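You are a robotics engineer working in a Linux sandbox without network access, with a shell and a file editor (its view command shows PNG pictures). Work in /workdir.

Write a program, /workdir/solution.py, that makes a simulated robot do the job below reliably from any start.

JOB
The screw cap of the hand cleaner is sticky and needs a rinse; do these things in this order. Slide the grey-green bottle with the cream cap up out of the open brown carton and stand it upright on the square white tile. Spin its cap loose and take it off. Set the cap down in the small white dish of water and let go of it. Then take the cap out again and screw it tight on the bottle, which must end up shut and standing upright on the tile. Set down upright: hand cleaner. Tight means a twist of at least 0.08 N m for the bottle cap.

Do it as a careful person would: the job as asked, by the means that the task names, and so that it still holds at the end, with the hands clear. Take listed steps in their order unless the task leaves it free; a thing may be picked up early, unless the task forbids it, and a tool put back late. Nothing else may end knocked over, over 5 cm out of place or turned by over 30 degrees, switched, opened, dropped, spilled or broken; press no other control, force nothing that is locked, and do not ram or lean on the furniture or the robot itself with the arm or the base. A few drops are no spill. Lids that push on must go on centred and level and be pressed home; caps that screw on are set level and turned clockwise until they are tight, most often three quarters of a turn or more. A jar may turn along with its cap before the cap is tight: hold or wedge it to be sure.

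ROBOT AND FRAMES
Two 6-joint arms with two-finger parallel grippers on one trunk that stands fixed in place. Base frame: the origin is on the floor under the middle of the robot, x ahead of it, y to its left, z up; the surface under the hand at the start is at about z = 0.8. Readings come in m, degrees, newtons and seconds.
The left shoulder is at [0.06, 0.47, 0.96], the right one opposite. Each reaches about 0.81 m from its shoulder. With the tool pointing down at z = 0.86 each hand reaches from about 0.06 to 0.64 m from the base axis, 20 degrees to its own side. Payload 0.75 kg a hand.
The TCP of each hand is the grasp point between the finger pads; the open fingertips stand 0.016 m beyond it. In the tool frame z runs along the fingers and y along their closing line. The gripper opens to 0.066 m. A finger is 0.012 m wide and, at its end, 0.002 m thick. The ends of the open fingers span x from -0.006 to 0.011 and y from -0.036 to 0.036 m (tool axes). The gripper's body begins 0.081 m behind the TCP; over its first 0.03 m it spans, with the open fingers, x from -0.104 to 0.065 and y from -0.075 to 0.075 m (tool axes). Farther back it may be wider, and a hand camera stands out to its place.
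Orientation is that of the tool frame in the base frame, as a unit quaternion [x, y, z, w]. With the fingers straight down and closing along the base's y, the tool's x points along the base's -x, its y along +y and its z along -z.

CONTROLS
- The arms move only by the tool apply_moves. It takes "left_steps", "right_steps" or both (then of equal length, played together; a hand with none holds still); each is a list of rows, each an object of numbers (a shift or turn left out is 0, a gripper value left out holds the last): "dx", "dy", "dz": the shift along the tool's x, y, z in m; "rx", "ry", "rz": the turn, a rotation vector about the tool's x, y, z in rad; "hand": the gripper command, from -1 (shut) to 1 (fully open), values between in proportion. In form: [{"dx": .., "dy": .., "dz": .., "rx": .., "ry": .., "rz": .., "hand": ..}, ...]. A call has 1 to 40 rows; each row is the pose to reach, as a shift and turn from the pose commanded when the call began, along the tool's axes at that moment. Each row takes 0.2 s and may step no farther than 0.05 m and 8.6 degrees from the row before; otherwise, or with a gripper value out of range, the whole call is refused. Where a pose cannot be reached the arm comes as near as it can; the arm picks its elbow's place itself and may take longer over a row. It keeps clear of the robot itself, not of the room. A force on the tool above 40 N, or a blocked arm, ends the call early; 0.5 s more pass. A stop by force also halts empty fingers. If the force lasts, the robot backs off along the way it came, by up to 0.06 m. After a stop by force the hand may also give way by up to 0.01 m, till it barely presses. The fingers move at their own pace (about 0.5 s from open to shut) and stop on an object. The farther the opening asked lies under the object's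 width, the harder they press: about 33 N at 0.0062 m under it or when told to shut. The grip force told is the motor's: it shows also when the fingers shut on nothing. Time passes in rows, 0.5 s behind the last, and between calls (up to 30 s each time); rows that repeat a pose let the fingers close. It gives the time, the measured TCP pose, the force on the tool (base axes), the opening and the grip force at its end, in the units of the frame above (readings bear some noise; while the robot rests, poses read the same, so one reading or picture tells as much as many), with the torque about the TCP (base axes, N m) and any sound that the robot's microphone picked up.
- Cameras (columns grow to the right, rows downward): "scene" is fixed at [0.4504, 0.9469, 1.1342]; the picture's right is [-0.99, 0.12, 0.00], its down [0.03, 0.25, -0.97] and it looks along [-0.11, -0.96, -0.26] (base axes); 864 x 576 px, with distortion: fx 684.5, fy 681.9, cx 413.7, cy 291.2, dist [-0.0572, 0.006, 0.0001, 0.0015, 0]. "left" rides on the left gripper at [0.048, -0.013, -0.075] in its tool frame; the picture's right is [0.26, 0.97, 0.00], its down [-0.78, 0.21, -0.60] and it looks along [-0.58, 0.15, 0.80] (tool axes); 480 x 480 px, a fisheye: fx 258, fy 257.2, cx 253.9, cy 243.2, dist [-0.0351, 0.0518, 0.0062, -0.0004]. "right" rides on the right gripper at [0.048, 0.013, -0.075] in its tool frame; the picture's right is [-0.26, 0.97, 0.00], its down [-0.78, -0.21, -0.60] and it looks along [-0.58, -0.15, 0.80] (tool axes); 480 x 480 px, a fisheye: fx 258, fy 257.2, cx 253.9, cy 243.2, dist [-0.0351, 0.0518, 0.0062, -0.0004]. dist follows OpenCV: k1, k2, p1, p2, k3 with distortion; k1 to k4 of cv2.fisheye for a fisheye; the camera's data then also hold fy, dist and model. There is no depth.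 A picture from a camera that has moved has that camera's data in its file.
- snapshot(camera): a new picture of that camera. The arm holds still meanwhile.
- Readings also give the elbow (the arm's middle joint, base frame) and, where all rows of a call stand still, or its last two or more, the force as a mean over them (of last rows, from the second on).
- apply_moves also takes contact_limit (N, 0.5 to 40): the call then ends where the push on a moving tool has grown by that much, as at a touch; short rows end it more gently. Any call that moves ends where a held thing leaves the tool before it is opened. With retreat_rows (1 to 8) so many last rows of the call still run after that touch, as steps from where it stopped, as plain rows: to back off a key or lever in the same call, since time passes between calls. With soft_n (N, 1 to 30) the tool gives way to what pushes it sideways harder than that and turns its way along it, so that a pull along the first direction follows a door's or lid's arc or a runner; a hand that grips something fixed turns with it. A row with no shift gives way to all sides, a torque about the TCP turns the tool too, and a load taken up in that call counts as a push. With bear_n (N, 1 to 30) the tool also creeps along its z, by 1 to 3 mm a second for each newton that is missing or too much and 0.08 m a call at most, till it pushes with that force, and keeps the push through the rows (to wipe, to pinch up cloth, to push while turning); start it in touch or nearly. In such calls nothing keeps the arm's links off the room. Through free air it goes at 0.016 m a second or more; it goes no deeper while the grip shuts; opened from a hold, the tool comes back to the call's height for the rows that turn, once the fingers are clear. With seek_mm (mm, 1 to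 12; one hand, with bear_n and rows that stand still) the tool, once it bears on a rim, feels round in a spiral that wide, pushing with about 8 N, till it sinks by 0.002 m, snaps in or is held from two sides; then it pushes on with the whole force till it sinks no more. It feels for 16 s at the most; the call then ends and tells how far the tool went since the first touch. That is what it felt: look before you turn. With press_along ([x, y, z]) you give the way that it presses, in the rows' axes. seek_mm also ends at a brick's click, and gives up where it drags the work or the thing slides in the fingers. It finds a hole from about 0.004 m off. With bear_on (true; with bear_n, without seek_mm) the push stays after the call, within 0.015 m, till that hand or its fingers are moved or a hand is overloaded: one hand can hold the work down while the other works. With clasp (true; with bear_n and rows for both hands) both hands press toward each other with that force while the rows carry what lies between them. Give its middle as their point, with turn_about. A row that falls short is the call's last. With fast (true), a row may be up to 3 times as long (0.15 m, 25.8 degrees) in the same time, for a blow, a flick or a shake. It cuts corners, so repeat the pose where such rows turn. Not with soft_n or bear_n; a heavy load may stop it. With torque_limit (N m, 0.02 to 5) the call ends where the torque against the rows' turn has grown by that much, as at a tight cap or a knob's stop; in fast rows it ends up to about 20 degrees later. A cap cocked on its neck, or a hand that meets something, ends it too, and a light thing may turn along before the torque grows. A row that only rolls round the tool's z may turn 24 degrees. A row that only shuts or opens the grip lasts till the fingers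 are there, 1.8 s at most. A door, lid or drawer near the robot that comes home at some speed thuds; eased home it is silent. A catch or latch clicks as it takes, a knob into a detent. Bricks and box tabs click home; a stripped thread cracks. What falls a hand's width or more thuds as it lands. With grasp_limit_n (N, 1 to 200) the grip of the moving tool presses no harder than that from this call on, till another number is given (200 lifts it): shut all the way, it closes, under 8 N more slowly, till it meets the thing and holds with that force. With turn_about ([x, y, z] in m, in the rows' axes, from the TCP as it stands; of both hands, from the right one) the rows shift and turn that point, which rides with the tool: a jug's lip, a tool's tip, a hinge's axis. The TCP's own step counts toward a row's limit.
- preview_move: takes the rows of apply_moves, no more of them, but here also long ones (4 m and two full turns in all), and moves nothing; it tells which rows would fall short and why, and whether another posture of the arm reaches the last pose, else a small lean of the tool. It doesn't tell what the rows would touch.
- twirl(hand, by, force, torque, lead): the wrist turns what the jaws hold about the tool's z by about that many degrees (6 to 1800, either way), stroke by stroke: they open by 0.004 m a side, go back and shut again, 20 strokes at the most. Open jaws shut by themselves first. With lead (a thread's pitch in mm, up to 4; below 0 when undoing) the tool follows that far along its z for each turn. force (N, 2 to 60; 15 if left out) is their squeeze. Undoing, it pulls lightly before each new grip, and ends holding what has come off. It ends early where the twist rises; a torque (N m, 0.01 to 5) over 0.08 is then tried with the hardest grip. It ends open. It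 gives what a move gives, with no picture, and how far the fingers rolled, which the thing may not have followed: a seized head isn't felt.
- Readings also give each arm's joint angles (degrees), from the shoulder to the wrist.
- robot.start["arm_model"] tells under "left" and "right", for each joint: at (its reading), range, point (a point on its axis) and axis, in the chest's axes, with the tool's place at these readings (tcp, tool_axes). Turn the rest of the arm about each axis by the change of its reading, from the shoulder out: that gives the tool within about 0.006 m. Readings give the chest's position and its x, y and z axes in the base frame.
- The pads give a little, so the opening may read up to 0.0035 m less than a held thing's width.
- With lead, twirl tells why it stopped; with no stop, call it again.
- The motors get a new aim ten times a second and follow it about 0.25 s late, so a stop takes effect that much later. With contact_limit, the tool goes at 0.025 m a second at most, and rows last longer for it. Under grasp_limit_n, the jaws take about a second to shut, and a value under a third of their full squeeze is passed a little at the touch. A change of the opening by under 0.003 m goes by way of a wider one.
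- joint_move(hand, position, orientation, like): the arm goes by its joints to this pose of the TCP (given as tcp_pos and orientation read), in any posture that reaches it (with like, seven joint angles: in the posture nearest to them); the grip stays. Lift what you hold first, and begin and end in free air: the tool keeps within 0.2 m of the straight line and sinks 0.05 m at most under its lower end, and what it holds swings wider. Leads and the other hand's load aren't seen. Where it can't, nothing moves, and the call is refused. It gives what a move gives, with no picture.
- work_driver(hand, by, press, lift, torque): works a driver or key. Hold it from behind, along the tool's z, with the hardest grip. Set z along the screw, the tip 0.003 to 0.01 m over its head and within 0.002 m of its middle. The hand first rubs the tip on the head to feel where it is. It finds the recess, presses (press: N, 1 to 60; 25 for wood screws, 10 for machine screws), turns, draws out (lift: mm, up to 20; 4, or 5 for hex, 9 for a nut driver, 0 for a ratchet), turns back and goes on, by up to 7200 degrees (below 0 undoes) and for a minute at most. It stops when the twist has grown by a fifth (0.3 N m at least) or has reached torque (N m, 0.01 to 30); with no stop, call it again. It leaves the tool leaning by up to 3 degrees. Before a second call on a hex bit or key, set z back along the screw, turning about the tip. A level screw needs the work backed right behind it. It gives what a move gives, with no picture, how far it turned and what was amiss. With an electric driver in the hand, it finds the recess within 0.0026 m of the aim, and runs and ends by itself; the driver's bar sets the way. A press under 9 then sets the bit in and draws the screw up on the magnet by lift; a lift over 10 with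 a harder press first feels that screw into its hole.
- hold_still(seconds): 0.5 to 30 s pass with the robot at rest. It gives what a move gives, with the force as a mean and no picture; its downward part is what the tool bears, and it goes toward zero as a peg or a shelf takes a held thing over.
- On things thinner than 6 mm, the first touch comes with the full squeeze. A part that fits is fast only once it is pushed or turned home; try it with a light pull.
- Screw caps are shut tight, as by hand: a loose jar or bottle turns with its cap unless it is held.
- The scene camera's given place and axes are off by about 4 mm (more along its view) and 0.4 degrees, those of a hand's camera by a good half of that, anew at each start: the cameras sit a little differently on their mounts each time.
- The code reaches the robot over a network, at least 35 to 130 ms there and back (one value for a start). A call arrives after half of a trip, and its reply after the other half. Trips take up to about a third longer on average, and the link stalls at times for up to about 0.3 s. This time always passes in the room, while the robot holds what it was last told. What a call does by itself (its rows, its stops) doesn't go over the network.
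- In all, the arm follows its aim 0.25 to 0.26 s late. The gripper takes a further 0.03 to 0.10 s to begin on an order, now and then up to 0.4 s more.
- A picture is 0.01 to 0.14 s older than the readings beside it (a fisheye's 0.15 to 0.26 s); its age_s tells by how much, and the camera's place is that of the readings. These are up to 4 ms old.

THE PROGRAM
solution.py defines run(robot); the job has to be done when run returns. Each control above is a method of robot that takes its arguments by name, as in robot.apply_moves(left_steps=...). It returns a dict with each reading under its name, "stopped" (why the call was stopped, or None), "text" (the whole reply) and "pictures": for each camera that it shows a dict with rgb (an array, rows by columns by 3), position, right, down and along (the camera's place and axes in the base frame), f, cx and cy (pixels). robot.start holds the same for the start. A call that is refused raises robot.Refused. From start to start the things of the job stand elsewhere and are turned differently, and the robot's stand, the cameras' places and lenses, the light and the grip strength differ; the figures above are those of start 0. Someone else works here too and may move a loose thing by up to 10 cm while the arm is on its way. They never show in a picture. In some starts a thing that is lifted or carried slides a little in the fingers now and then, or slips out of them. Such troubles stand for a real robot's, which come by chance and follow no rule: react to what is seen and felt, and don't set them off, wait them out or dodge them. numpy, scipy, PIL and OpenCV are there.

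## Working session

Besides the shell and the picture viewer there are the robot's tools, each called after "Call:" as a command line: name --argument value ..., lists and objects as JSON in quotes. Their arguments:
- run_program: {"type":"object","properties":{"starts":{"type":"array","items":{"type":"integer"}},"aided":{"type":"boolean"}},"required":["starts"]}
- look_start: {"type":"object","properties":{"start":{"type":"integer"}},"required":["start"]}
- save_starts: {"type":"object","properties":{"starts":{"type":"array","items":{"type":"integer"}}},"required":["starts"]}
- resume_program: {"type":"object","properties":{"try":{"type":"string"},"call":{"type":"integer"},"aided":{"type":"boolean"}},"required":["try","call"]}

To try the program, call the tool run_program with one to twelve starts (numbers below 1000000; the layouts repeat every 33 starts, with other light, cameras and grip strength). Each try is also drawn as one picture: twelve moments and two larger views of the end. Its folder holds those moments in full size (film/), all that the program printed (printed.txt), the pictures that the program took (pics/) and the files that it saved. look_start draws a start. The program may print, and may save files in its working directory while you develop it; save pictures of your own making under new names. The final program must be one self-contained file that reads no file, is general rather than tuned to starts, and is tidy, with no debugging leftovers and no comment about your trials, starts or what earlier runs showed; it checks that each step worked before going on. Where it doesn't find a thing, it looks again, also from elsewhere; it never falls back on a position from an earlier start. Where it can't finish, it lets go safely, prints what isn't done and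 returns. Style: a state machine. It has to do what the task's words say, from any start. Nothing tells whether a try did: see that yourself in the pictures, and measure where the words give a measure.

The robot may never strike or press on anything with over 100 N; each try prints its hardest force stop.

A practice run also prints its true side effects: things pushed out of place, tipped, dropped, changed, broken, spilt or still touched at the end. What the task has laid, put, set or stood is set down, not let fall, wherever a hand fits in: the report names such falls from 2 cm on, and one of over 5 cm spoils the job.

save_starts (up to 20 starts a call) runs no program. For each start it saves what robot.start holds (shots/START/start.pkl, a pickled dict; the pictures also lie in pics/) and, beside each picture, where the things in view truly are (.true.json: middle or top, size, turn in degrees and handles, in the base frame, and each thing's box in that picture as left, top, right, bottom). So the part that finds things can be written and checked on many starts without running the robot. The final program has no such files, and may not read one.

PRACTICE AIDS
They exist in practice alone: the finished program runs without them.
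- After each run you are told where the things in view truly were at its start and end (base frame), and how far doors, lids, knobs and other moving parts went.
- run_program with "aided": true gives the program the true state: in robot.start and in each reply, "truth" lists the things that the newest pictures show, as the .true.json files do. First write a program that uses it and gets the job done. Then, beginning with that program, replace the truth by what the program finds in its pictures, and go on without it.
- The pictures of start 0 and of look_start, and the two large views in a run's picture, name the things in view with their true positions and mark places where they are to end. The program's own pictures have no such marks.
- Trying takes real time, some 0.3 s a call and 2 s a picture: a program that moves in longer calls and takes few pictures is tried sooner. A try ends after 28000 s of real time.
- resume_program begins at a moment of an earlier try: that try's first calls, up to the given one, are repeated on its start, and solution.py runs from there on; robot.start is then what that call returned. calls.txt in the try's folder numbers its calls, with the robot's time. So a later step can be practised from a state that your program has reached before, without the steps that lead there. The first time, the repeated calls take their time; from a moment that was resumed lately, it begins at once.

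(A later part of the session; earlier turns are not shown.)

```bash
cd /workdir; cat > dev/arm.py <<'E'
import pickle, time
import numpy as np, cv2
from scipy.spatial.transform import Rotation as Rot

UP = np.array([0.0, 0.0, 1.0])
JOINTS = [0, 1, 3, 4, 5, 6]
STIFFNESS = np.array([4.0, 3.6, 4.0, 1.0, 1.0, 1.0])
ROW_KEYS = ("dx", "dy", "dz", "rx", "ry", "rz")
WRIST_TO_TCP, REACH = 0.2, 0.594


def turn(vector):
    return Rot.from_rotvec(vector).as_matrix()


def rotvec(matrix):
    return Rot.from_matrix(matrix).as_rotvec()


def spin(degrees):
    return turn(np.radians(degrees) * UP)


def tool_axes(heading, lean):
    """Tool frame that closes level and points down, leaned toward the heading (degrees)."""
    return spin(heading) @ turn([0, -np.radians(lean), 0]) @ np.diag([-1.0, 1.0, -1.0])


def wrap(degrees):
    return (degrees + 180) % 360 - 180


class Link:
    def __init__(self, robot):
        self.robot, self.reading, self.log = robot, robot.start, [('start', robot.start)]
    def call(self, name, **args):
        self.reading = getattr(self.robot, name)(**args); self.log.append((name, self.reading)); return self.reading
    def snap(self, camera, tag=''):
        rep = self.robot.snapshot(camera=camera); self.log.append(('snap ' + tag, {**self.reading, **rep})); self.shot = rep
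        return rep['pictures'][camera]
    def save(self):
        for tag, r in self.log:
            for p in r.get('pictures', {}).values(): p['rgb'] = None
        pickle.dump(self.log, open('log.pkl', 'wb'))


class Arm:
    def __init__(self, link, side):
        self.link, self.side = link, side
        start = link.robot.start
        model, chest, axes = start["arm_model"][side], np.array(start["chest position"]), np.array(start["chest axes"])
        self.zero = np.array(model["at"])[JOINTS]
        self.points = np.array(model["point"])[JOINTS] @ axes + chest
        self.axes = np.array(model["axis"])[JOINTS] @ axes
        self.axes /= np.linalg.norm(self.axes, axis=1)[:, None]
        self.home = np.array(model["tcp"]) @ axes + chest, turn(rotvec((np.array(model["tool_axes"]) @ axes).T))
        self.shoulder = self.points[1]
        self.lag, self.aim = np.zeros(6), None

    def read(self, name): return self.link.reading[f"{self.side}_{name}"]
    @property
    def pos(self): return np.array(self.read("tcp_pos"))
    @property
    def rot(self): return Rot.from_quat(self.read("orientation")).as_matrix()
    @property
    def joints(self): return self.inverse(self.pos, self.rot, np.array(self.read("joint angles"))[JOINTS])
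    def azimuth(self, p): return np.degrees(np.arctan2(p[1] - self.shoulder[1], p[0] - self.shoulder[0]))
    def frame(self, p, lean): return tool_axes(self.azimuth(p), lean)
    def stretch(self, p, R): return np.linalg.norm(p - WRIST_TO_TCP * R[:, 2] - self.shoulder)
    def heading(self, R): return np.degrees(np.arctan2(-R[0, 1], R[1, 1]))

    def dead_band(self, p, R):
        wrist = p - WRIST_TO_TCP * R[:, 2] - self.shoulder
        return np.array([0.14, 0.35 + 1.8 * np.hypot(*wrist[:2]), 0.24, 0.0, 0.18, 0.0])

    def forward(self, q):
        R, t, axes, points = np.eye(3), np.zeros(3), [], []
        for axis, point, step in zip(self.axes, self.points, turn(self.axes * np.radians(q - self.zero)[:, None])):
            axes.append(R @ axis)
            points.append(R @ point + t)
            t, R = t + R @ (point - step @ point), R @ step
        p = R @ self.home[0] + t
        return p, R @ self.home[1], np.vstack([np.cross(axes, p - np.array(points)).T, WRIST_TO_TCP * np.array(axes).T])

    def inverse(self, p, R, q):
        for _ in range(5):
            p0, R0, J = self.forward(q)
            q = q + np.degrees(np.linalg.solve(J.T @ J + 1e-4 * np.eye(6), J.T @ np.r_[p - p0, WRIST_TO_TCP * rotvec(R @ R0.T)]))
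        return q

    def row(self, base, p, R, q, lead):
        """The row that asks for a pose with the joints led by some degrees, and the pose thus commanded."""
        plain_p, plain_R, _ = self.forward(q)
        lead_p, lead_R, _ = self.forward(q + lead)
        aim = p + lead_p - plain_p, lead_R @ plain_R.T @ R
        step = np.r_[base[1].T @ (aim[0] - base[0]), rotvec(base[1].T @ aim[1])]
        return dict(zip(ROW_KEYS, map(float, step))), aim

    def move(self, p, R, step=0.02, swing=6.0, grip=None, rest=2, **options):
        p0, R0, q = self.pos, self.rot, self.joints
        shift, swung = np.asarray(p) - p0, rotvec(R @ R0.T)
        count = int(np.clip(np.ceil(max(np.linalg.norm(shift) / step, np.degrees(np.linalg.norm(swung)) / swing)), 2, 40 - rest))
        base, lag, rows = self.forward(q + self.lag)[:2], self.lag.copy(), []
        for k in range(1, count + 1):
            way_p, way_R = p0 + shift * k / count, turn(swung * k / count) @ R0
            before, q = q, self.inverse(way_p, way_R, q)
            way, band = np.sign(q - before), self.dead_band(way_p, way_R)
            lag += way * np.clip(band - way * lag, 0, 1.4) * np.clip(np.abs(q - before) * count / 0.06 - 0.5, 0, 1)
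            rows.append(self.row(base, way_p, way_R, q, lag)[0])
            if grip is not None:
                rows[-1]["hand"] = float(grip)
        reply = self.link.call("apply_moves", **{f"{self.side}_steps": rows + rows[-1:] * rest}, **options)
        self.lag = np.clip(q + lag - self.joints, -band, band) * (reply["stopped"] is None)
        return reply

    def travel(self, p, R, **options):
        """A long move; the turn is split so that the wrist rolls the way its range allows."""
        p0, R0 = self.pos, self.rot
        h0, h1 = self.heading(R0), self.heading(R)
        total = wrap(h1 - self.azimuth(p)) + self.azimuth(p) - wrap(h0 - self.azimuth(p0)) - self.azimuth(p0)
        tilt = rotvec(spin(-h1) @ R @ R0.T @ spin(h0))
        legs = int(abs(total) // 100) + 1
        for f in np.arange(1, legs + 1) / legs:
            reply = self.move(p0 + f * (p - p0), spin(h0 + f * total) @ turn(f * tilt) @ spin(-h0) @ R0, **options)
        return reply

    def trim(self, p, R, **options):
        """A small correction that leaves out the sticky shoulder where a slight tilt can stand in for it."""
        J = self.forward(self.joints)[2]
        weight = np.array([1, 1, 1, 0.05, 0.05, 1])
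        A = weight[:, None] * J * [1, 0, 1, 1, 1, 1]
        change = J @ np.linalg.solve(A.T @ A + 1e-6 * np.eye(6), A.T @ (weight * np.r_[p - self.pos, WRIST_TO_TCP * rotvec(R @ self.rot.T)]))
        near = turn(change[3:] / WRIST_TO_TCP) @ self.rot
        if np.degrees(np.linalg.norm(rotvec(near @ R.T))) < 1.0 and np.linalg.norm(self.pos + change[:3] - p) < 0.001:
            return self.move(self.pos + change[:3], near, **options)
        return self.move(p, R, **options)

    def settle(self, p, R, tol=0.001, tries=4, **options):
        for k in range(tries):
            error = (self.pos - p) * [1, 1, 0.6]
            off = np.degrees(np.linalg.norm(rotvec(self.rot @ R.T)))
            if np.linalg.norm(error) < tol and off < 1.3:
                break
            go = self.trim if np.linalg.norm(error) < 0.006 and off < 3 else self.move
            if go(p, R, **options)["stopped"]:
                break

    def anchor(self):
        """Begins a run of open-loop rows from where the tool rests in free air."""
        self.aim = self.forward(self.joints + self.lag)[:2]

    def play(self, poses, **options):
        """Open-loop rows through (position, frame, share of the push, push in N, grip)."""
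        rows, q, base = [], self.joints, self.aim
        for p, R, share, push, grip in poses:
            q = self.inverse(p, R, q)
            lever = -self.forward(q)[2][2]
            pressing = self.dead_band(p, R) * np.clip(lever / 0.1, -1, 1) + push * lever / STIFFNESS
            row, self.aim = self.row(base, p, R, q, self.lag + share * (pressing - self.lag) * [0, 1, 1, 1, 1, 0])
            rows.append({**row, "hand": float(grip)})
        return self.link.call("apply_moves", **{f"{self.side}_steps": rows}, **options)

    def grip(self, value, rows=3, **options):
        return self.link.call("apply_moves", **{f"{self.side}_steps": [{"hand": float(value)}] * rows}, **options)

    def show(self, tag, p=None):
        l = self.link.reading; h = self.side
        e = '' if p is None else f" err {np.round((self.pos-p)*1000,1)}"
        x = ' | '.join(t for t in l['text'].split('\n') if not t.startswith(('left', 'right', 'chest', 'time')))
        say(f"[{len(self.link.log)-1}] t={l['time']} {tag} p={l[h+'_tcp_pos']}{e} F={np.round(l[h+'_wrist_force']).astype(int)} Tz={l[h+'_ft_torque'][2]} w={l[h+'_width']} g={l[h+'_grip_force']} {x}")

OUT = open('out.txt', 'w')
def say(*a): print(*a, file=OUT, flush=True)
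def thing(rep, name):
    for t in rep['truth']:
        if t['name'] == name and 'centre' in t: return t
E
cat > dev/e7.py <<'E'
GRIPPER = np.array([[x, y, z] for xs, ys, zs in (((-0.027, 0, 0.027), (-0.05, 0.05), (-0.05,)), ((-0.02, 0.02), (-0.075, -0.05, -0.025, 0.025, 0.05, 0.075), (-0.07, -0.095)),
    ((0.04, 0.063), (-0.025, 0.0), (-0.07, -0.092)), ((-0.06, -0.08, -0.1, -0.122), (-0.025, 0.025), (-0.09, -0.13))) for x in xs for y in ys for z in zs])

def run(robot):
    k = Link(robot); L, R = Arm(k, 'left'), Arm(k, 'right'); W = {}
    NAMES = dict(bottle='hand cleaner bottle', cap='bottle cap', tile='baking tile', dish='mixing dish', carton='open carton')
    def update(rep):
        for n, full in NAMES.items():
            t = thing(rep, full)
            if t:
                if n in ('tile', 'dish', 'carton') and n in W and np.linalg.norm(np.array(t['centre']) - W[n]['centre']) > 0.004: say('!!MOVED', n, W[n]['centre'], t['centre'])
                W[n] = t
        for t in rep['truth']:
            if t['name'] == 'mixing dish' and 'top' in t and 'dish' not in W: W['dish'] = dict(centre=t['top'])
    P = lambda n: np.array(W[n]['centre'])
    def look(tag, cam='left'):
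        k.snap(cam, tag); update(k.shot); f = lambda t: (t['centre'], t['yaw'], t['tilt'])
        say(f'   [{len(k.log)-1}] {tag}: bottle', f(W['bottle']), 'cap', f(W['cap']), 'cap-tcp', np.round(L.rot.T @ (P('cap') - L.pos) * 1000).astype(int), 'w', L.read('width'))
    def stroke(F, way, push, first=False):
        cap = P('cap'); G = spin(-32 * way) @ F; p = cap - 0.0105 * G[:, 2]
        if not first: L.settle(p, G, tries=3, swing=8, grip=0.15); look('regrasp')
        L.anchor(); p0, G = L.pos, L.rot; c = p0 + 0.0105 * G[:, 2]
        at = lambda a: (c + spin(a * way) @ (p0 - c), spin(a * way) @ G)
        L.play([(*at(0), 0, push, -1)] * 3 + [(*at(0), f, push, -1) for f in (0.25, 0.5, 0.75, 1, 1)] + [(*at(a), 1, push, -1) for a in list(range(8, 65, 8)) + [64] * 3]); L.show('turned'); tz = L.read('ft_torque')[2]
        L.play([(*at(64), f, push, -1) for f in (0.66, 0.33, 0)] + [(*at(64), 0, push, 0.15)] * 3); look('stroke'); return tz
    try:
        update(robot.start)
        p = np.array([0.28, -0.42, 1.08]); R.travel(p, R.frame(p, 10), step=0.03)
        p = np.array([0.36, 0.18, 1.1]); L.travel(p, tool_axes(-20, 0)); look('survey'); look('survey', 'scene'); look('survey', 'right')
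        corner = P('carton')[:2] + [0.07, 0.445]
        for back, rise in ((0.12, 0.03), (0.05, 0), (0.005, 0)):
            F = L.frame(P('cap'), 68); p = P('cap') - back * F[:, 2] + rise * UP; L.settle(p, F, tries=2 if back > 0.01 else 4); look('approach')
        L.grip(-1); L.show('shut'); look('shut'); p0 = L.pos
        for dz in (0.025, 0.10): L.move(p0 + dz * UP, F, step=0.015); L.show('up'); look('up')
        if P('bottle')[2] < 0.93: say('!!LOST bottle'); look('lost', 'scene'); return
        for dz in (0.10, 0.025, 0.008, -0.002):
            spot = P('tile').copy(); d = spot[:2] - L.shoulder[:2]; n = np.linalg.norm(d); spot[:2] -= d / n * np.clip(n - 0.55, 0, 0.03)
            F = L.frame(spot, 68); goal = np.r_[spot[:2] - 0.005 * F[:2, 2], p0[2] + 0.002]
            L.move(goal + dz * UP, F, step=0.015); L.show('down', goal); look('down')
        L.grip(1); look('open'); L.move(L.pos - 0.06 * F[:, 2] + 0.02 * UP, F); look('back'); look('back', 'scene')
        if W['bottle']['tilt'] > 5: say('!!LOST bottle'); return
        lean = next(a for a in range(0, 40) if L.stretch(P('cap') + 0.035 * UP, spin(32) @ L.frame(P('cap'), a)) < REACH)
        for dz in (0.06, 0.025):
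            F = L.frame(P('cap'), lean); L.settle(P('cap') + dz * UP - 0.0105 * F[:, 2], F, tries=2); look('above')
        say('lean', lean)
        for i in range(7): stroke(F, 1, 20 if i == 0 else 5)
        L.settle(P('cap') - 0.0105 * F[:, 2], F, swing=8); look('regrasp'); L.grip(-1); look('shut'); p0 = L.pos
        L.move(p0 + 0.025 * UP, F, step=0.01); look('capup')
        if P('bottle')[2] > 0.88 or P('cap')[2] < 0.95: say('!!CAP not off'); return
        def dish_frame():
            best = []
            for h in range(-165, 166, 5):
                G = tool_axes(L.azimuth(P('dish')) + h, lean); p = P('dish') + 0.01 * UP; D = corner - (GRIPPER @ G.T + p)[:, :2]
                gap = (np.linalg.norm(np.maximum(D, 0), axis=1) + np.minimum(D.max(1), 0)).min()
                best.append((min(gap, 0.03) - 0.00003 * abs(h) - max(0, L.stretch(p + 0.06 * UP, G) - REACH), gap, h, G))
            return max(best, key=lambda b: b[0])
        _, gap, h, G = dish_frame(); say('dish gap', gap, h)
        d = P('dish')[:2] - L.shoulder[:2]; stand = P('dish')[:2] - 0.08 * d / np.linalg.norm(d)
        L.travel(np.r_[stand, 0.975], G); look('todish'); L.move(np.r_[stand, 0.90], G); look('todish')
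        for z in (0.87, 0.83, 0.8125):
            _, gap, h, G = dish_frame(); p = np.r_[P('dish')[:2], z] - 0.0105 * G[:, 2]; L.settle(p, G, tries=2); L.show('dip', p); look('dip')
        L.grip(0.15); look('open'); L.move(L.pos + 0.05 * UP, G); look('clear'); look('clear', 'scene')
        if W['cap']['tilt'] > 5 or P('cap')[2] > 0.815: say('!!CAP odd'); return
        for dz in (0.02, 0.001):
            p = P('cap') + dz * UP - 0.0105 * G[:, 2]; L.settle(p, G); look('retrieve')
        L.grip(-1); look('shut'); L.move(L.pos + 0.05 * UP, G, step=0.015); look('up')
        L.move(np.r_[stand, 0.985], G); look('up')
        if P('cap')[2] < 0.9: say('!!LOST cap'); look('lost', 'scene'); return
        F = L.frame(P('bottle'), lean); G = spin(32) @ F
        L.travel(np.r_[P('bottle')[:2], 0.97] - 0.0105 * G[:, 2], G); look('toneck')
        for z in (0.966, 0.956, 0.95):
            p = L.pos + np.r_[P('bottle')[:2], z] - P('cap'); L.settle(p, G, tol=0.0007); look('toneck')
        L.move(L.pos + (0.942 - P('cap')[2]) * UP, G, step=0.004); look('seat')
        for i in range(8): stroke(F, -1, 6 if i < 5 else 14, first=i == 0)
        L.grip(1); L.move(L.pos + 0.04 * UP, F); look('end'); look('end', 'scene')
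    finally:
        k.save()
E
cat dev/arm.py dev/e7.py > solution.py
```

```text
(no output)
```

Call:
run_program --starts '[10,30]' --aided true

```text
start 10: the program ran to its end; ended at 141 s after 98 calls; force stops 1, the hardest at 40 N; side effects: cleaner bottle tipped; picture: runs/013_start10/film.png
truly, at the start (base frame, m): hand cleaner bottle middle [0.545, -0.062, 0.869], turned 66.0 degrees; baking tile top [0.593, 0.14, 0.805], turned 111.0 degrees; bottle cap middle [0.545, -0.062, 0.936], turned 66.0 degrees; mixing dish top [0.571, 0.351, 0.804], turned 167.0 degrees; open carton middle [0.55, -0.07, 0.842], turned 90.0 degrees; baking tile middle [0.593, 0.14, 0.803], turned 111.0 degrees; mixing dish middle [0.571, 0.351, 0.813], turned 167.0 degrees
truly, at the end (base frame, m): hand cleaner bottle middle [0.438, 0.204, 0.831], turned 39.0 degrees; baking tile top [0.593, 0.14, 0.805], turned 111.0 degrees; bottle cap middle [0.395, 0.256, 0.831], turned 39.0 degrees; mixing dish top [0.571, 0.351, 0.804], turned 167.0 degrees; mixing dish middle [0.571, 0.351, 0.813], turned 167.0 degrees; baking tile middle [0.593, 0.14, 0.803], turned 111.0 degrees; bottom left small parts cabinet drawer middle [0.7, 0.43, 0.829], slid to 0.0 (shut 0.0, open 0.125); third left small parts cabinet drawer middle [0.7, 0.43, 0.902], slid to 0.0 (shut 0.0, open 0.125); second left small parts cabinet drawer middle [0.7, 0.43, 0.975], slid to 0.0 (shut 0.0, open 0.125); top left small parts cabinet drawer middle [0.7, 0.43, 1.048], slid to 0.0 (shut 0.0, open 0.125); open carton middle [0.541, -0.118, 0.842], turned 108.0 degrees; bottom second small parts cabinet drawer middle [0.7, 0.527, 0.829], slid to 0.0 (shut 0.0, open 0.125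); third second small parts cabinet drawer middle [0.7, 0.527, 0.902], slid to 0.0 (shut 0.0, open 0.125); second second small parts cabinet drawer middle [0.7, 0.527, 0.975], slid to 0.0 (shut 0.0, open 0.125)
truly, parts that move: top left small parts cabinet drawer slides from 0 (shut) to 125 (open) mm: 0 at the start, 0 to 0 on the way, 0 at the end; second left small parts cabinet drawer slides from 0 (shut) to 125 (open) mm: 0 at the start, 0 to 0 on the way, 0 at the end; third left small parts cabinet drawer slides from 0 (shut) to 125 (open) mm: 0 at the start, 0 to 0 on the way, 0 at the end; bottom left small parts cabinet drawer slides from 0 (shut) to 125 (open) mm: 0 at the start, 0 to 0 on the way, 0 at the end; second second small parts cabinet drawer slides from 0 (shut) to 125 (open) mm: 0 at the start, 0 to 0 on the way, 0 at the end; top second small parts cabinet drawer slides from 0 (shut) to 125 (open) mm: 0 at the start, 0 to 0 on the way, 0 at the end; bottom second small parts cabinet drawer slides from 0 (shut) to 125 (open) mm: 0 at the start, 0 to 0 on the way, 0 at the end; third second small parts cabinet drawer slides from 0 (shut) to 125 (open) mm: 0 at the start, 0 to 0 on the way, 0 at the end

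start 30: the program ran to its end; ended at 130 s after 97 calls; force stops 1, the hardest at 40 N; side effects: cleaner bottle/cap is still touched; picture: runs/013_start30/film.png
truly, at the start (base frame, m): hand cleaner bottle middle [0.545, -0.062, 0.869], turned 66.0 degrees; baking tile top [0.457, 0.126, 0.805], turned -176.0 degrees; bottle cap middle [0.545, -0.062, 0.936], turned 66.0 degrees; mixing dish top [0.553, 0.417, 0.804], turned -108.0 degrees; baking tile middle [0.457, 0.126, 0.803], turned -176.0 degrees
truly, at the end (base frame, m): hand cleaner bottle middle [0.452, 0.123, 0.891], turned -33.0 degrees; bottle cap middle [0.452, 0.124, 0.96], turned 132.0 degrees; mixing dish top [0.553, 0.417, 0.804], turned -108.0 degrees; baking tile middle [0.457, 0.126, 0.803], turned -175.0 degrees; open carton middle [0.55, -0.07, 0.842], turned 90.0 degrees; mixing dish middle [0.553, 0.417, 0.813], turned -108.0 degrees; second left small parts cabinet drawer middle [0.7, 0.43, 0.975], slid to 0.0 (shut 0.0, open 0.125); third left small parts cabinet drawer middle [0.7, 0.43, 0.902], slid to 0.0 (shut 0.0, open 0.125); top left small parts cabinet drawer middle [0.7, 0.43, 1.048], slid to 0.0 (shut 0.0, open 0.125); bottom left small parts cabinet drawer middle [0.7, 0.43, 0.829], slid to 0.0 (shut 0.0, open 0.125); copper mica jar middle [0.868, 0.076, 0.819], turned 25.0 degrees; clear plastic box middle [0.861, 0.057, 0.818], turned 65.0 degrees
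truly, parts that move: top left small parts cabinet drawer slides from 0 (shut) to 125 (open) mm: 0 at the start, 0 to 0 on the way, 0 at the end; second left small parts cabinet drawer slides from 0 (shut) to 125 (open) mm: 0 at the start, 0 to 0 on the way, 0 at the end; third left small parts cabinet drawer slides from 0 (shut) to 125 (open) mm: 0 at the start, 0 to 0 on the way, 0 at the end; bottom left small parts cabinet drawer slides from 0 (shut) to 125 (open) mm: 0 at the start, 0 to 0 on the way, 0 at the end
```

```bash
cd /workdir; cat $(ls -d runs/* | tail -2 | head -1)/out.txt | grep -v regrasp | cut -c1-170
```

```text
   [3] survey: bottle ([0.545, -0.062, 0.869], 66.0, 0) cap ([0.545, -0.062, 0.936], 66.0, 0) cap-tcp [-259 -165  155] w 0.0659
   [4] survey: bottle ([0.545, -0.062, 0.869], 66.0, 0) cap ([0.545, -0.062, 0.936], 66.0, 0) cap-tcp [-259 -165  155] w 0.0659
   [5] survey: bottle ([0.545, -0.062, 0.869], 66.0, 0) cap ([0.545, -0.062, 0.936], 66.0, 0) cap-tcp [-259 -165  155] w 0.0659
   [8] approach: bottle ([0.545, -0.062, 0.869], 66.0, 0) cap ([0.545, -0.062, 0.936], 66.0, 0) cap-tcp [ 13  -3 140] w 0.0659
   [11] approach: bottle ([0.545, -0.062, 0.869], 66.0, 0) cap ([0.545, -0.062, 0.936], 66.0, 0) cap-tcp [-1 -3 49] w 0.0659
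   [16] approach: bottle ([0.549, -0.067, 0.869], 47.0, 0) cap ([0.549, -0.067, 0.936], 47.0, 0) cap-tcp [ 7  0 12] w 0.0659
[17] t=20.7 shut p=[0.546, -0.0561, 0.949] F=[ 2  0 15] Tz=-0.01 w=0.0238 g=32.2 
   [18] shut: bottle ([0.539, -0.073, 0.869], 46.0, 0) cap ([0.54, -0.073, 0.936], 46.0, 0) cap-tcp [  9 -16  12] w 0.0238
[19] t=22.2 up p=[0.5392, -0.0542, 0.9503] F=[ 4 -2 -5] Tz=-0.05 w=0.0239 g=33.2 
   [20] up: bottle ([0.531, -0.071, 0.869], 48.0, 1) cap ([0.532, -0.071, 0.936], 48.0, 1) cap-tcp [ 10 -17  13] w 0.0239
[21] t=25.0 up p=[0.5469, -0.0596, 1.0244] F=[  1  -2 -12] Tz=0.02 w=0.0236 g=32.6 
   [22] up: bottle ([0.539, -0.076, 0.943], 49.0, 2) cap ([0.542, -0.076, 1.01], 49.0, 2) cap-tcp [ 10 -14  14] w 0.0236
[23] t=28.6 down p=[0.562, 0.1384, 1.0572] err [ -1.6 -19.8 106.2] F=[ 16 -11  -3] Tz=0.01 w=0.0236 g=33.2 
   [24] down: bottle ([0.562, 0.119, 0.979], 62.0, 3) cap ([0.561, 0.122, 1.046], 62.0, 3) cap-tcp [  8 -14  12] w 0.0236
[25] t=31.0 down p=[0.5641, 0.157, 0.9809] err [ 0.5 -1.2 29.9] F=[ 2 -1  4] Tz=0.0 w=0.0236 g=33.1 
   [26] down: bottle ([0.559, 0.131, 0.903], 62.0, 3) cap ([0.559, 0.134, 0.97], 62.0, 3) cap-tcp [  8 -22  11] w 0.0236
[27] t=32.6 down p=[0.5633, 0.1565, 0.9582] err [-0.3 -1.7  7.2] F=[ 2 -3  4] Tz=0.06 w=0.0236 g=32.3 
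   [28] down: bottle ([0.558, 0.131, 0.88], 61.0, 2) cap ([0.558, 0.133, 0.947], 62.0, 2) cap-tcp [  7 -23  12] w 0.0236
[29] t=34.1 down p=[0.564, 0.1591, 0.9502] err [ 0.4  0.9 -0.8] F=[ 3 -2  6] Tz=-0.02 w=0.0236 g=33.2 
   [30] down: bottle ([0.558, 0.133, 0.872], 62.0, 2) cap ([0.558, 0.135, 0.939], 62.0, 2) cap-tcp [  8 -24  11] w 0.0236
   [32] open: bottle ([0.558, 0.131, 0.871], 62.0, 0) cap ([0.558, 0.131, 0.938], 62.0, 0) cap-tcp [  8 -27  14] w 0.0659
   [34] back: bottle ([0.558, 0.131, 0.871], 62.0, 0) cap ([0.558, 0.131, 0.938], 62.0, 0) cap-tcp [ 31 -29  83] w 0.0659
   [35] back: bottle ([0.558, 0.131, 0.871], 62.0, 0) cap ([0.558, 0.131, 0.938], 62.0, 0) cap-tcp [ 31 -29  83] w 0.0659
   [38] above: bottle ([0.558, 0.131, 0.871], 62.0, 0) cap ([0.558, 0.131, 0.938], 62.0, 0) cap-tcp [17  1 68] w 0.0659
   [41] above: bottle ([0.558, 0.131, 0.871], 62.0, 0) cap ([0.558, 0.131, 0.938], 62.0, 0) cap-tcp [ 5  0 33] w 0.0659
lean 16
[45] t=52.1 turned p=[0.553, 0.1331, 0.9519] F=[-24  14  -9] Tz=0.05 w=0.0238 g=32.6 stops so far: 1, the hardest at 40 N | stopped in row 10 (left hand): the force on th
!!MOVED carton [0.546, -0.07, 0.842] [0.541, -0.118, 0.842]
   [47] stroke: bottle ([0.474, 0.061, 0.831], 142.0, 90) cap ([0.433, 0.008, 0.831], 142.0, 90) cap-tcp [  16 -148  197] w 0.0376
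[52] t=65.5 turned p=[0.4242, 0.013, 0.8243] F=[-10  15   0] Tz=-0.06 w=0.0 g=26.2 stops so far: 1, the hardest at 40 N
   [54] stroke: bottle ([0.358, 0.151, 0.831], -40.0, 90) cap ([0.317, 0.099, 0.83], -40.0, 90) cap-tcp [110  84 -28] w 0.038
[59] t=78.0 turned p=[0.3095, 0.1091, 0.8281] F=[-6 13  2] Tz=-0.05 w=0.0 g=25.4 stops so far: 1, the hardest at 40 N
   [61] stroke: bottle ([0.357, 0.17, 0.831], -70.0, 90) cap ([0.294, 0.147, 0.831], -70.0, 90) cap-tcp [20 42 -2] w 0.038
[66] t=90.6 turned p=[0.2896, 0.154, 0.8303] F=[-2  3  4] Tz=0.13 w=0.0 g=25.5 stops so far: 1, the hardest at 40 N
   [68] stroke: bottle ([0.37, 0.193, 0.831], 95.0, 90) cap ([0.303, 0.19, 0.83], 95.0, 90) cap-tcp [-10  40   6] w 0.038
[73] t=103.3 turned p=[0.2969, 0.2021, 0.829] F=[-5 10  1] Tz=-0.03 w=0.0 g=23.6 stops so far: 1, the hardest at 40 N
   [75] stroke: bottle ([0.377, 0.21, 0.831], 68.0, 90) cap ([0.315, 0.235, 0.83], 68.0, 90) cap-tcp [-14  36   7] w 0.038
[80] t=116.0 turned p=[0.3088, 0.2439, 0.8315] F=[-6  8  0] Tz=-0.11 w=0.0 g=22.6 stops so far: 1, the hardest at 40 N
   [82] stroke: bottle ([0.395, 0.219, 0.831], 50.0, 90) cap ([0.343, 0.261, 0.831], 50.0, 90) cap-tcp [-30  20  11] w 0.038
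[87] t=128.6 turned p=[0.3349, 0.2657, 0.833] F=[-7  8  2] Tz=-0.07 w=0.0 g=26.1 stops so far: 1, the hardest at 40 N
   [89] stroke: bottle ([0.427, 0.216, 0.831], 48.0, 90) cap ([0.377, 0.26, 0.831], 48.0, 90) cap-tcp [-38  -3  14] w 0.038
   [96] shut: bottle ([0.438, 0.204, 0.831], 39.0, 90) cap ([0.395, 0.256, 0.831], 39.0, 90) cap-tcp [-17   6  15] w 0.0
   [98] capup: bottle ([0.438, 0.204, 0.831], 39.0, 90) cap ([0.395, 0.256, 0.831], 39.0, 90) cap-tcp [-10   6  39] w 0.0
!!CAP not off
```

```bash
cd /workdir; cat runs/013_start30/out.txt | sed 's/bottle (\[/b[/; s/cap (\[/c[/' | cut -c1-230 | sed -n '4,60p' | grep -v "down"
```

```text
   [5] survey: b[0.545, -0.062, 0.869], 66.0, 0) c[0.545, -0.062, 0.936], 66.0, 0) cap-tcp [-256 -166  157] w 0.0659
   [8] approach: b[0.545, -0.062, 0.869], 66.0, 0) c[0.545, -0.062, 0.936], 66.0, 0) cap-tcp [ 27   1 130] w 0.0659
   [11] approach: b[0.545, -0.062, 0.869], 66.0, 0) c[0.545, -0.062, 0.936], 66.0, 0) cap-tcp [-4  1 49] w 0.0659
   [16] approach: b[0.545, -0.062, 0.869], 66.0, 0) c[0.545, -0.062, 0.936], 66.0, 0) cap-tcp [-2  1  6] w 0.0659
[17] t=20.2 shut p=[0.544, -0.0576, 0.9413] F=[-6  6  3] Tz=0.02 w=0.0223 g=33.0 
   [18] shut: b[0.538, -0.066, 0.869], 65.0, 0) c[0.538, -0.066, 0.936], 65.0, 0) cap-tcp [  4 -10   4] w 0.0223
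[19] t=21.6 up p=[0.5398, -0.057, 0.9483] F=[  3  -4 -12] Tz=0.03 w=0.0223 g=33.1 
   [20] up: b[0.534, -0.063, 0.876], 64.0, 2) c[0.535, -0.065, 0.943], 64.0, 2) cap-tcp [ 4 -9  5] w 0.0223
[21] t=23.9 up p=[0.543, -0.0584, 1.0406] F=[  2  -3 -12] Tz=-0.01 w=0.0223 g=32.3 
   [22] up: b[0.541, -0.064, 0.968], 64.0, 1) c[0.539, -0.065, 1.035], 64.0, 1) cap-tcp [ 4 -7  4] w 0.0223
   [32] open: b[0.452, 0.121, 0.871], 70.0, 0) c[0.452, 0.121, 0.938], 70.0, 0) cap-tcp [  3 -10   6] w 0.0659
   [34] back: b[0.452, 0.121, 0.871], 70.0, 0) c[0.452, 0.121, 0.938], 70.0, 0) cap-tcp [24 -8 73] w 0.0659
   [35] back: b[0.452, 0.121, 0.871], 70.0, 0) c[0.452, 0.121, 0.938], 70.0, 0) cap-tcp [24 -8 73] w 0.0659
   [38] above: b[0.452, 0.121, 0.871], 70.0, 0) c[0.452, 0.121, 0.938], 70.0, 0) cap-tcp [ 2  1 74] w 0.0659
   [41] above: b[0.452, 0.121, 0.871], 70.0, 0) c[0.452, 0.121, 0.938], 70.0, 0) cap-tcp [-1  0 36] w 0.0659
lean 0
   [45] regrasp: b[0.452, 0.121, 0.871], 70.0, 0) c[0.452, 0.121, 0.938], 70.0, 0) cap-tcp [0 1 9] w 0.0382
[46] t=51.6 turned p=[0.4466, 0.1178, 0.9448] F=[-2  1 -1] Tz=0.08 w=0.0238 g=33.3 stops so far: 1, the hardest at 40 N | stopped in row 16 (left hand): the force on the tool passed its limit at 40 N (the readings are from after t
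   [48] stroke: b[0.449, 0.114, 0.871], 113.0, 0) c[0.449, 0.114, 0.938], 114.0, 0) cap-tcp [ 1  2 29] w 0.0378
   [52] regrasp: b[0.449, 0.114, 0.871], 113.0, 0) c[0.449, 0.114, 0.938], 114.0, 0) cap-tcp [0 0 9] w 0.0378
[53] t=63.1 turned p=[0.4478, 0.1148, 0.9454] F=[-13  11   6] Tz=-0.19 w=0.0238 g=32.7 stops so far: 1, the hardest at 40 N
   [55] stroke: b[0.45, 0.116, 0.871], 178.0, 0) c[0.45, 0.116, 0.938], 180.0, 0) cap-tcp [-1  2  7] w 0.0385
   [58] regrasp: b[0.45, 0.116, 0.871], 178.0, 0) c[0.45, 0.116, 0.938], 180.0, 0) cap-tcp [ 0 -1 11] w 0.0385
[59] t=73.5 turned p=[0.4492, 0.1168, 0.9478] F=[-15  14   4] Tz=-0.12 w=0.0234 g=33.0 stops so far: 1, the hardest at 40 N
   [61] stroke: b[0.451, 0.118, 0.871], -118.0, 0) c[0.451, 0.118, 0.938], -116.0, 0) cap-tcp [-1  2 11] w 0.0382
   [64] regrasp: b[0.451, 0.118, 0.871], -118.0, 0) c[0.451, 0.118, 0.938], -116.0, 0) cap-tcp [ 1  0 11] w 0.0382
[65] t=84.0 turned p=[0.4504, 0.1179, 0.9478] F=[-4  3 10] Tz=-0.17 w=0.0238 g=33.3 stops so far: 1, the hardest at 40 N
   [67] stroke: b[0.452, 0.119, 0.871], -57.0, 0) c[0.452, 0.119, 0.938], -54.0, 0) cap-tcp [-2  0  8] w 0.0378
   [71] regrasp: b[0.452, 0.119, 0.871], -57.0, 0) c[0.452, 0.119, 0.938], -54.0, 0) cap-tcp [-1  0  8] w 0.0378
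[72] t=95.8 turned p=[0.4498, 0.1205, 0.9454] F=[-9  7  8] Tz=-0.05 w=0.023 g=33.1 stops so far: 1, the hardest at 40 N
   [74] stroke: b[0.452, 0.121, 0.871], -33.0, 0) c[0.452, 0.121, 0.938], 8.0, 0) cap-tcp [-2  1  8] w 0.0382
   [78] regrasp: b[0.452, 0.121, 0.871], -33.0, 0) c[0.452, 0.121, 0.938], 8.0, 0) cap-tcp [ 0 -1 10] w 0.0382
[79] t=107.8 turned p=[0.4518, 0.1203, 0.9475] F=[ 0  1 12] Tz=-0.05 w=0.0238 g=32.8 stops so far: 1, the hardest at 40 N
   [81] stroke: b[0.453, 0.122, 0.871], -33.0, 0) c[0.453, 0.122, 0.939], 69.0, 0) cap-tcp [-1  2 10] w 0.0374
   [85] regrasp: b[0.453, 0.122, 0.871], -33.0, 0) c[0.453, 0.122, 0.939], 69.0, 0) cap-tcp [-1  0  8] w 0.0374
[86] t=119.6 turned p=[0.449, 0.1224, 0.946] F=[-14  11   6] Tz=-0.02 w=0.0234 g=33.1 stops so far: 1, the hardest at 40 N
   [88] stroke: b[0.452, 0.123, 0.871], -32.0, 0) c[0.452, 0.123, 0.939], 133.0, 0) cap-tcp [-2  1  7] w 0.0385
   [93] regrasp: b[0.452, 0.123, 0.871], -32.0, 0) c[0.452, 0.123, 0.939], 133.0, 0) cap-tcp [-2  0  8] w 0.0385
   [95] shut: b[0.452, 0.123, 0.871], -33.0, 1) c[0.453, 0.123, 0.94], 132.0, 1) cap-tcp [-3  2  7] w 0.0238
   [97] capup: b[0.452, 0.123, 0.891], -33.0, 1) c[0.452, 0.124, 0.96], 132.0, 1) cap-tcp [-3  2  7] w 0.0238
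!!CAP not off
```

```bash
cd /workdir; ls; ls dev runs; cat dev/arm.py
```

```text
dev
mont.py
pics
runs
shots
show.py
solution.py
start0
v
zoom.py
dev:
a2.py
a3.py
a4.py
arm.py
base.py
common.py
e1.py
e2.py
e3.py
e4.py
e5.py
e6.py
e7.py
feas.py
kin.py
util.py
v1.py
v2.py
v3.py

runs:
003_start1
004_start1
005_start1
006_start30
007_start1
008_start1
009_start1
010_start1
011_start1
012_start30
013_start10
013_start30
import pickle, time
import numpy as np, cv2
from scipy.spatial.transform import Rotation as Rot

UP = np.array([0.0, 0.0, 1.0])
JOINTS = [0, 1, 3, 4, 5, 6]
STIFFNESS = np.array([4.0, 3.6, 4.0, 1.0, 1.0, 1.0])
ROW_KEYS = ("dx", "dy", "dz", "rx", "ry", "rz")
WRIST_TO_TCP, REACH = 0.2, 0.594


def turn(vector):
    return Rot.from_rotvec(vector).as_matrix()


def rotvec(matrix):
    return Rot.from_matrix(matrix).as_rotvec()


def spin(degrees):
    return turn(np.radians(degrees) * UP)


def tool_axes(heading, lean):
    """Tool frame that closes level and points down, leaned toward the heading (degrees)."""
    return spin(heading) @ turn([0, -np.radians(lean), 0]) @ np.diag([-1.0, 1.0, -1.0])


def wrap(degrees):
    return (degrees + 180) % 360 - 180


class Link:
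    def __init__(self, robot):
        self.robot, self.reading, self.log = robot, robot.start, [('start', robot.start)]
    def call(self, name, **args):
        self.reading = getattr(self.robot, name)(**args); self.log.append((name, self.reading)); return self.reading
    def snap(self, camera, tag=''):
        rep = self.robot.snapshot(camera=camera); self.log.append(('snap ' + tag, {**self.reading, **rep})); self.shot = rep
        return rep['pictures'][camera]
    def save(self):
        for tag, r in self.log:
            for p in r.get('pictures', {}).values(): p['rgb'] = None
        pickle.dump(self.log, open('log.pkl', 'wb'))


class Arm:
    def __init__(self, link, side):
        self.link, self.side = link, side
        start = link.robot.start
        model, chest, axes = start["arm_model"][side], np.array(start["chest position"]), np.array(start["chest axes"])
        self.zero = np.array(model["at"])[JOINTS]
        self.points = np.array(model["point"])[JOINTS] @ axes + chest
        self.axes = np.array(model["axis"])[JOINTS] @ axes
        self.axes /= np.linalg.norm(self.axes, axis=1)[:, None]
        self.home = np.array(model["tcp"]) @ axes + chest, turn(rotvec((np.array(model["tool_axes"]) @ axes).T))
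        self.shoulder = self.points[1]
        self.lag, self.aim = np.zeros(6), None

    def read(self, name): return self.link.reading[f"{self.side}_{name}"]
    @property
    def pos(self): return np.array(self.read("tcp_pos"))
    @property
    def rot(self): return Rot.from_quat(self.read("orientation")).as_matrix()
    @property
    def joints(self): return self.inverse(self.pos, self.rot, np.array(self.read("joint angles"))[JOINTS])
    def azimuth(self, p): return np.degrees(np.arctan2(p[1] - self.shoulder[1], p[0] - self.shoulder[0]))
    def frame(self, p, lean): return tool_axes(self.azimuth(p), lean)
    def stretch(self, p, R): return np.linalg.norm(p - WRIST_TO_TCP * R[:, 2] - self.shoulder)
    def heading(self, R): return np.degrees(np.arctan2(-R[0, 1], R[1, 1]))

    def dead_band(self, p, R):
        wrist = p - WRIST_TO_TCP * R[:, 2] - self.shoulder
        return np.array([0.14, 0.35 + 1.8 * np.hypot(*wrist[:2]), 0.24, 0.0, 0.18, 0.0])

    def forward(self, q):
        R, t, axes, points = np.eye(3), np.zeros(3), [], []
        for axis, point, step in zip(self.axes, self.points, turn(self.axes * np.radians(q - self.zero)[:, None])):
            axes.append(R @ axis)
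            points.append(R @ point + t)
            t, R = t + R @ (point - step @ point), R @ step
        p = R @ self.home[0] + t
        return p, R @ self.home[1], np.vstack([np.cross(axes, p - np.array(points)).T, WRIST_TO_TCP * np.array(axes).T])

    def inverse(self, p, R, q):
        for _ in range(5):
            p0, R0, J = self.forward(q)
            q = q + np.degrees(np.linalg.solve(J.T @ J + 1e-4 * np.eye(6), J.T @ np.r_[p - p0, WRIST_TO_TCP * rotvec(R @ R0.T)]))
        return q

    def row(self, base, p, R, q, lead):
        """The row that asks for a pose with the joints led by some degrees, and the pose thus commanded."""
        plain_p, plain_R, _ = self.forward(q)
        lead_p, lead_R, _ = self.forward(q + lead)
        aim = p + lead_p - plain_p, lead_R @ plain_R.T @ R
        step = np.r_[base[1].T @ (aim[0] - base[0]), rotvec(base[1].T @ aim[1])]
        return dict(zip(ROW_KEYS, map(float, step))), aim

    def move(self, p, R, step=0.02, swing=6.0, grip=None, rest=2, **options):
        p0, R0, q = self.pos, self.rot, self.joints
        shift, swung = np.asarray(p) - p0, rotvec(R @ R0.T)
        count = int(np.clip(np.ceil(max(np.linalg.norm(shift) / step, np.degrees(np.linalg.norm(swung)) / swing)), 2, 40 - rest))
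        base, lag, rows = self.forward(q + self.lag)[:2], self.lag.copy(), []
        for k in range(1, count + 1):
            way_p, way_R = p0 + shift * k / count, turn(swung * k / count) @ R0
            before, q = q, self.inverse(way_p, way_R, q)
            way, band = np.sign(q - before), self.dead_band(way_p, way_R)
            lag += way * np.clip(band - way * lag, 0, 1.4) * np.clip(np.abs(q - before) * count / 0.06 - 0.5, 0, 1)
            rows.append(self.row(base, way_p, way_R, q, lag)[0])
            if grip is not None:
                rows[-1]["hand"] = float(grip)
        reply = self.link.call("apply_moves", **{f"{self.side}_steps": rows + rows[-1:] * rest}, **options)
        self.lag = np.clip(q + lag - self.joints, -band, band) * (reply["stopped"] is None)
        return reply

    def travel(self, p, R, **options):
        """A long move; the turn is split so that the wrist rolls the way its range allows."""
        p0, R0 = self.pos, self.rot
        h0, h1 = self.heading(R0), self.heading(R)
        total = wrap(h1 - self.azimuth(p)) + self.azimuth(p) - wrap(h0 - self.azimuth(p0)) - self.azimuth(p0)
        tilt = rotvec(spin(-h1) @ R @ R0.T @ spin(h0))
        legs = int(abs(total) // 100) + 1
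        for f in np.arange(1, legs + 1) / legs:
            reply = self.move(p0 + f * (p - p0), spin(h0 + f * total) @ turn(f * tilt) @ spin(-h0) @ R0, **options)
        return reply

    def trim(self, p, R, **options):
        """A small correction that leaves out the sticky shoulder where a slight tilt can stand in for it."""
        J = self.forward(self.joints)[2]
        weight = np.array([1, 1, 1, 0.05, 0.05, 1])
        A = weight[:, None] * J * [1, 0, 1, 1, 1, 1]
        change = J @ np.linalg.solve(A.T @ A + 1e-6 * np.eye(6), A.T @ (weight * np.r_[p - self.pos, WRIST_TO_TCP * rotvec(R @ self.rot.T)]))
        near = turn(change[3:] / WRIST_TO_TCP) @ self.rot
        if np.degrees(np.linalg.norm(rotvec(near @ R.T))) < 1.0 and np.linalg.norm(self.pos + change[:3] - p) < 0.001:
            return self.move(self.pos + change[:3], near, **options)
        return self.move(p, R, **options)

    def settle(self, p, R, tol=0.001, tries=4, **options):
        for k in range(tries):
            error = (self.pos - p) * [1, 1, 0.6]
            off = np.degrees(np.linalg.norm(rotvec(self.rot @ R.T)))
            if np.linalg.norm(error) < tol and off < 1.3:
                break
            go = self.trim if np.linalg.norm(error) < 0.006 and off < 3 else self.move
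            if go(p, R, **options)["stopped"]:
                break

    def anchor(self):
        """Begins a run of open-loop rows from where the tool rests in free air."""
        self.aim = self.forward(self.joints + self.lag)[:2]

    def play(self, poses, **options):
        """Open-loop rows through (position, frame, share of the push, push in N, grip)."""
        rows, q, base = [], self.joints, self.aim
        for p, R, share, push, grip in poses:
            q = self.inverse(p, R, q)
            lever = -self.forward(q)[2][2]
            pressing = self.dead_band(p, R) * np.clip(lever / 0.1, -1, 1) + push * lever / STIFFNESS
            row, self.aim = self.row(base, p, R, q, self.lag + share * (pressing - self.lag) * [0, 1, 1, 1, 1, 0])
            rows.append({**row, "hand": float(grip)})
        return self.link.call("apply_moves", **{f"{self.side}_steps": rows}, **options)

    def grip(self, value, rows=3, **options):
        return self.link.call("apply_moves", **{f"{self.side}_steps": [{"hand": float(value)}] * rows}, **options)

    def show(self, tag, p=None):
        l = self.link.reading; h = self.side
        e = '' if p is None else f" err {np.round((self.pos-p)*1000,1)}"
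        x = ' | '.join(t for t in l['text'].split('\n') if not t.startswith(('left', 'right', 'chest', 'time')))
        say(f"[{len(self.link.log)-1}] t={l['time']} {tag} p={l[h+'_tcp_pos']}{e} F={np.round(l[h+'_wrist_force']).astype(int)} Tz={l[h+'_ft_torque'][2]} w={l[h+'_width']} g={l[h+'_grip_force']} {x}")

OUT = open('out.txt', 'w')
def say(*a): print(*a, file=OUT, flush=True)
def thing(rep, name):
    for t in rep['truth']:
        if t['name'] == name and 'centre' in t: return t
```

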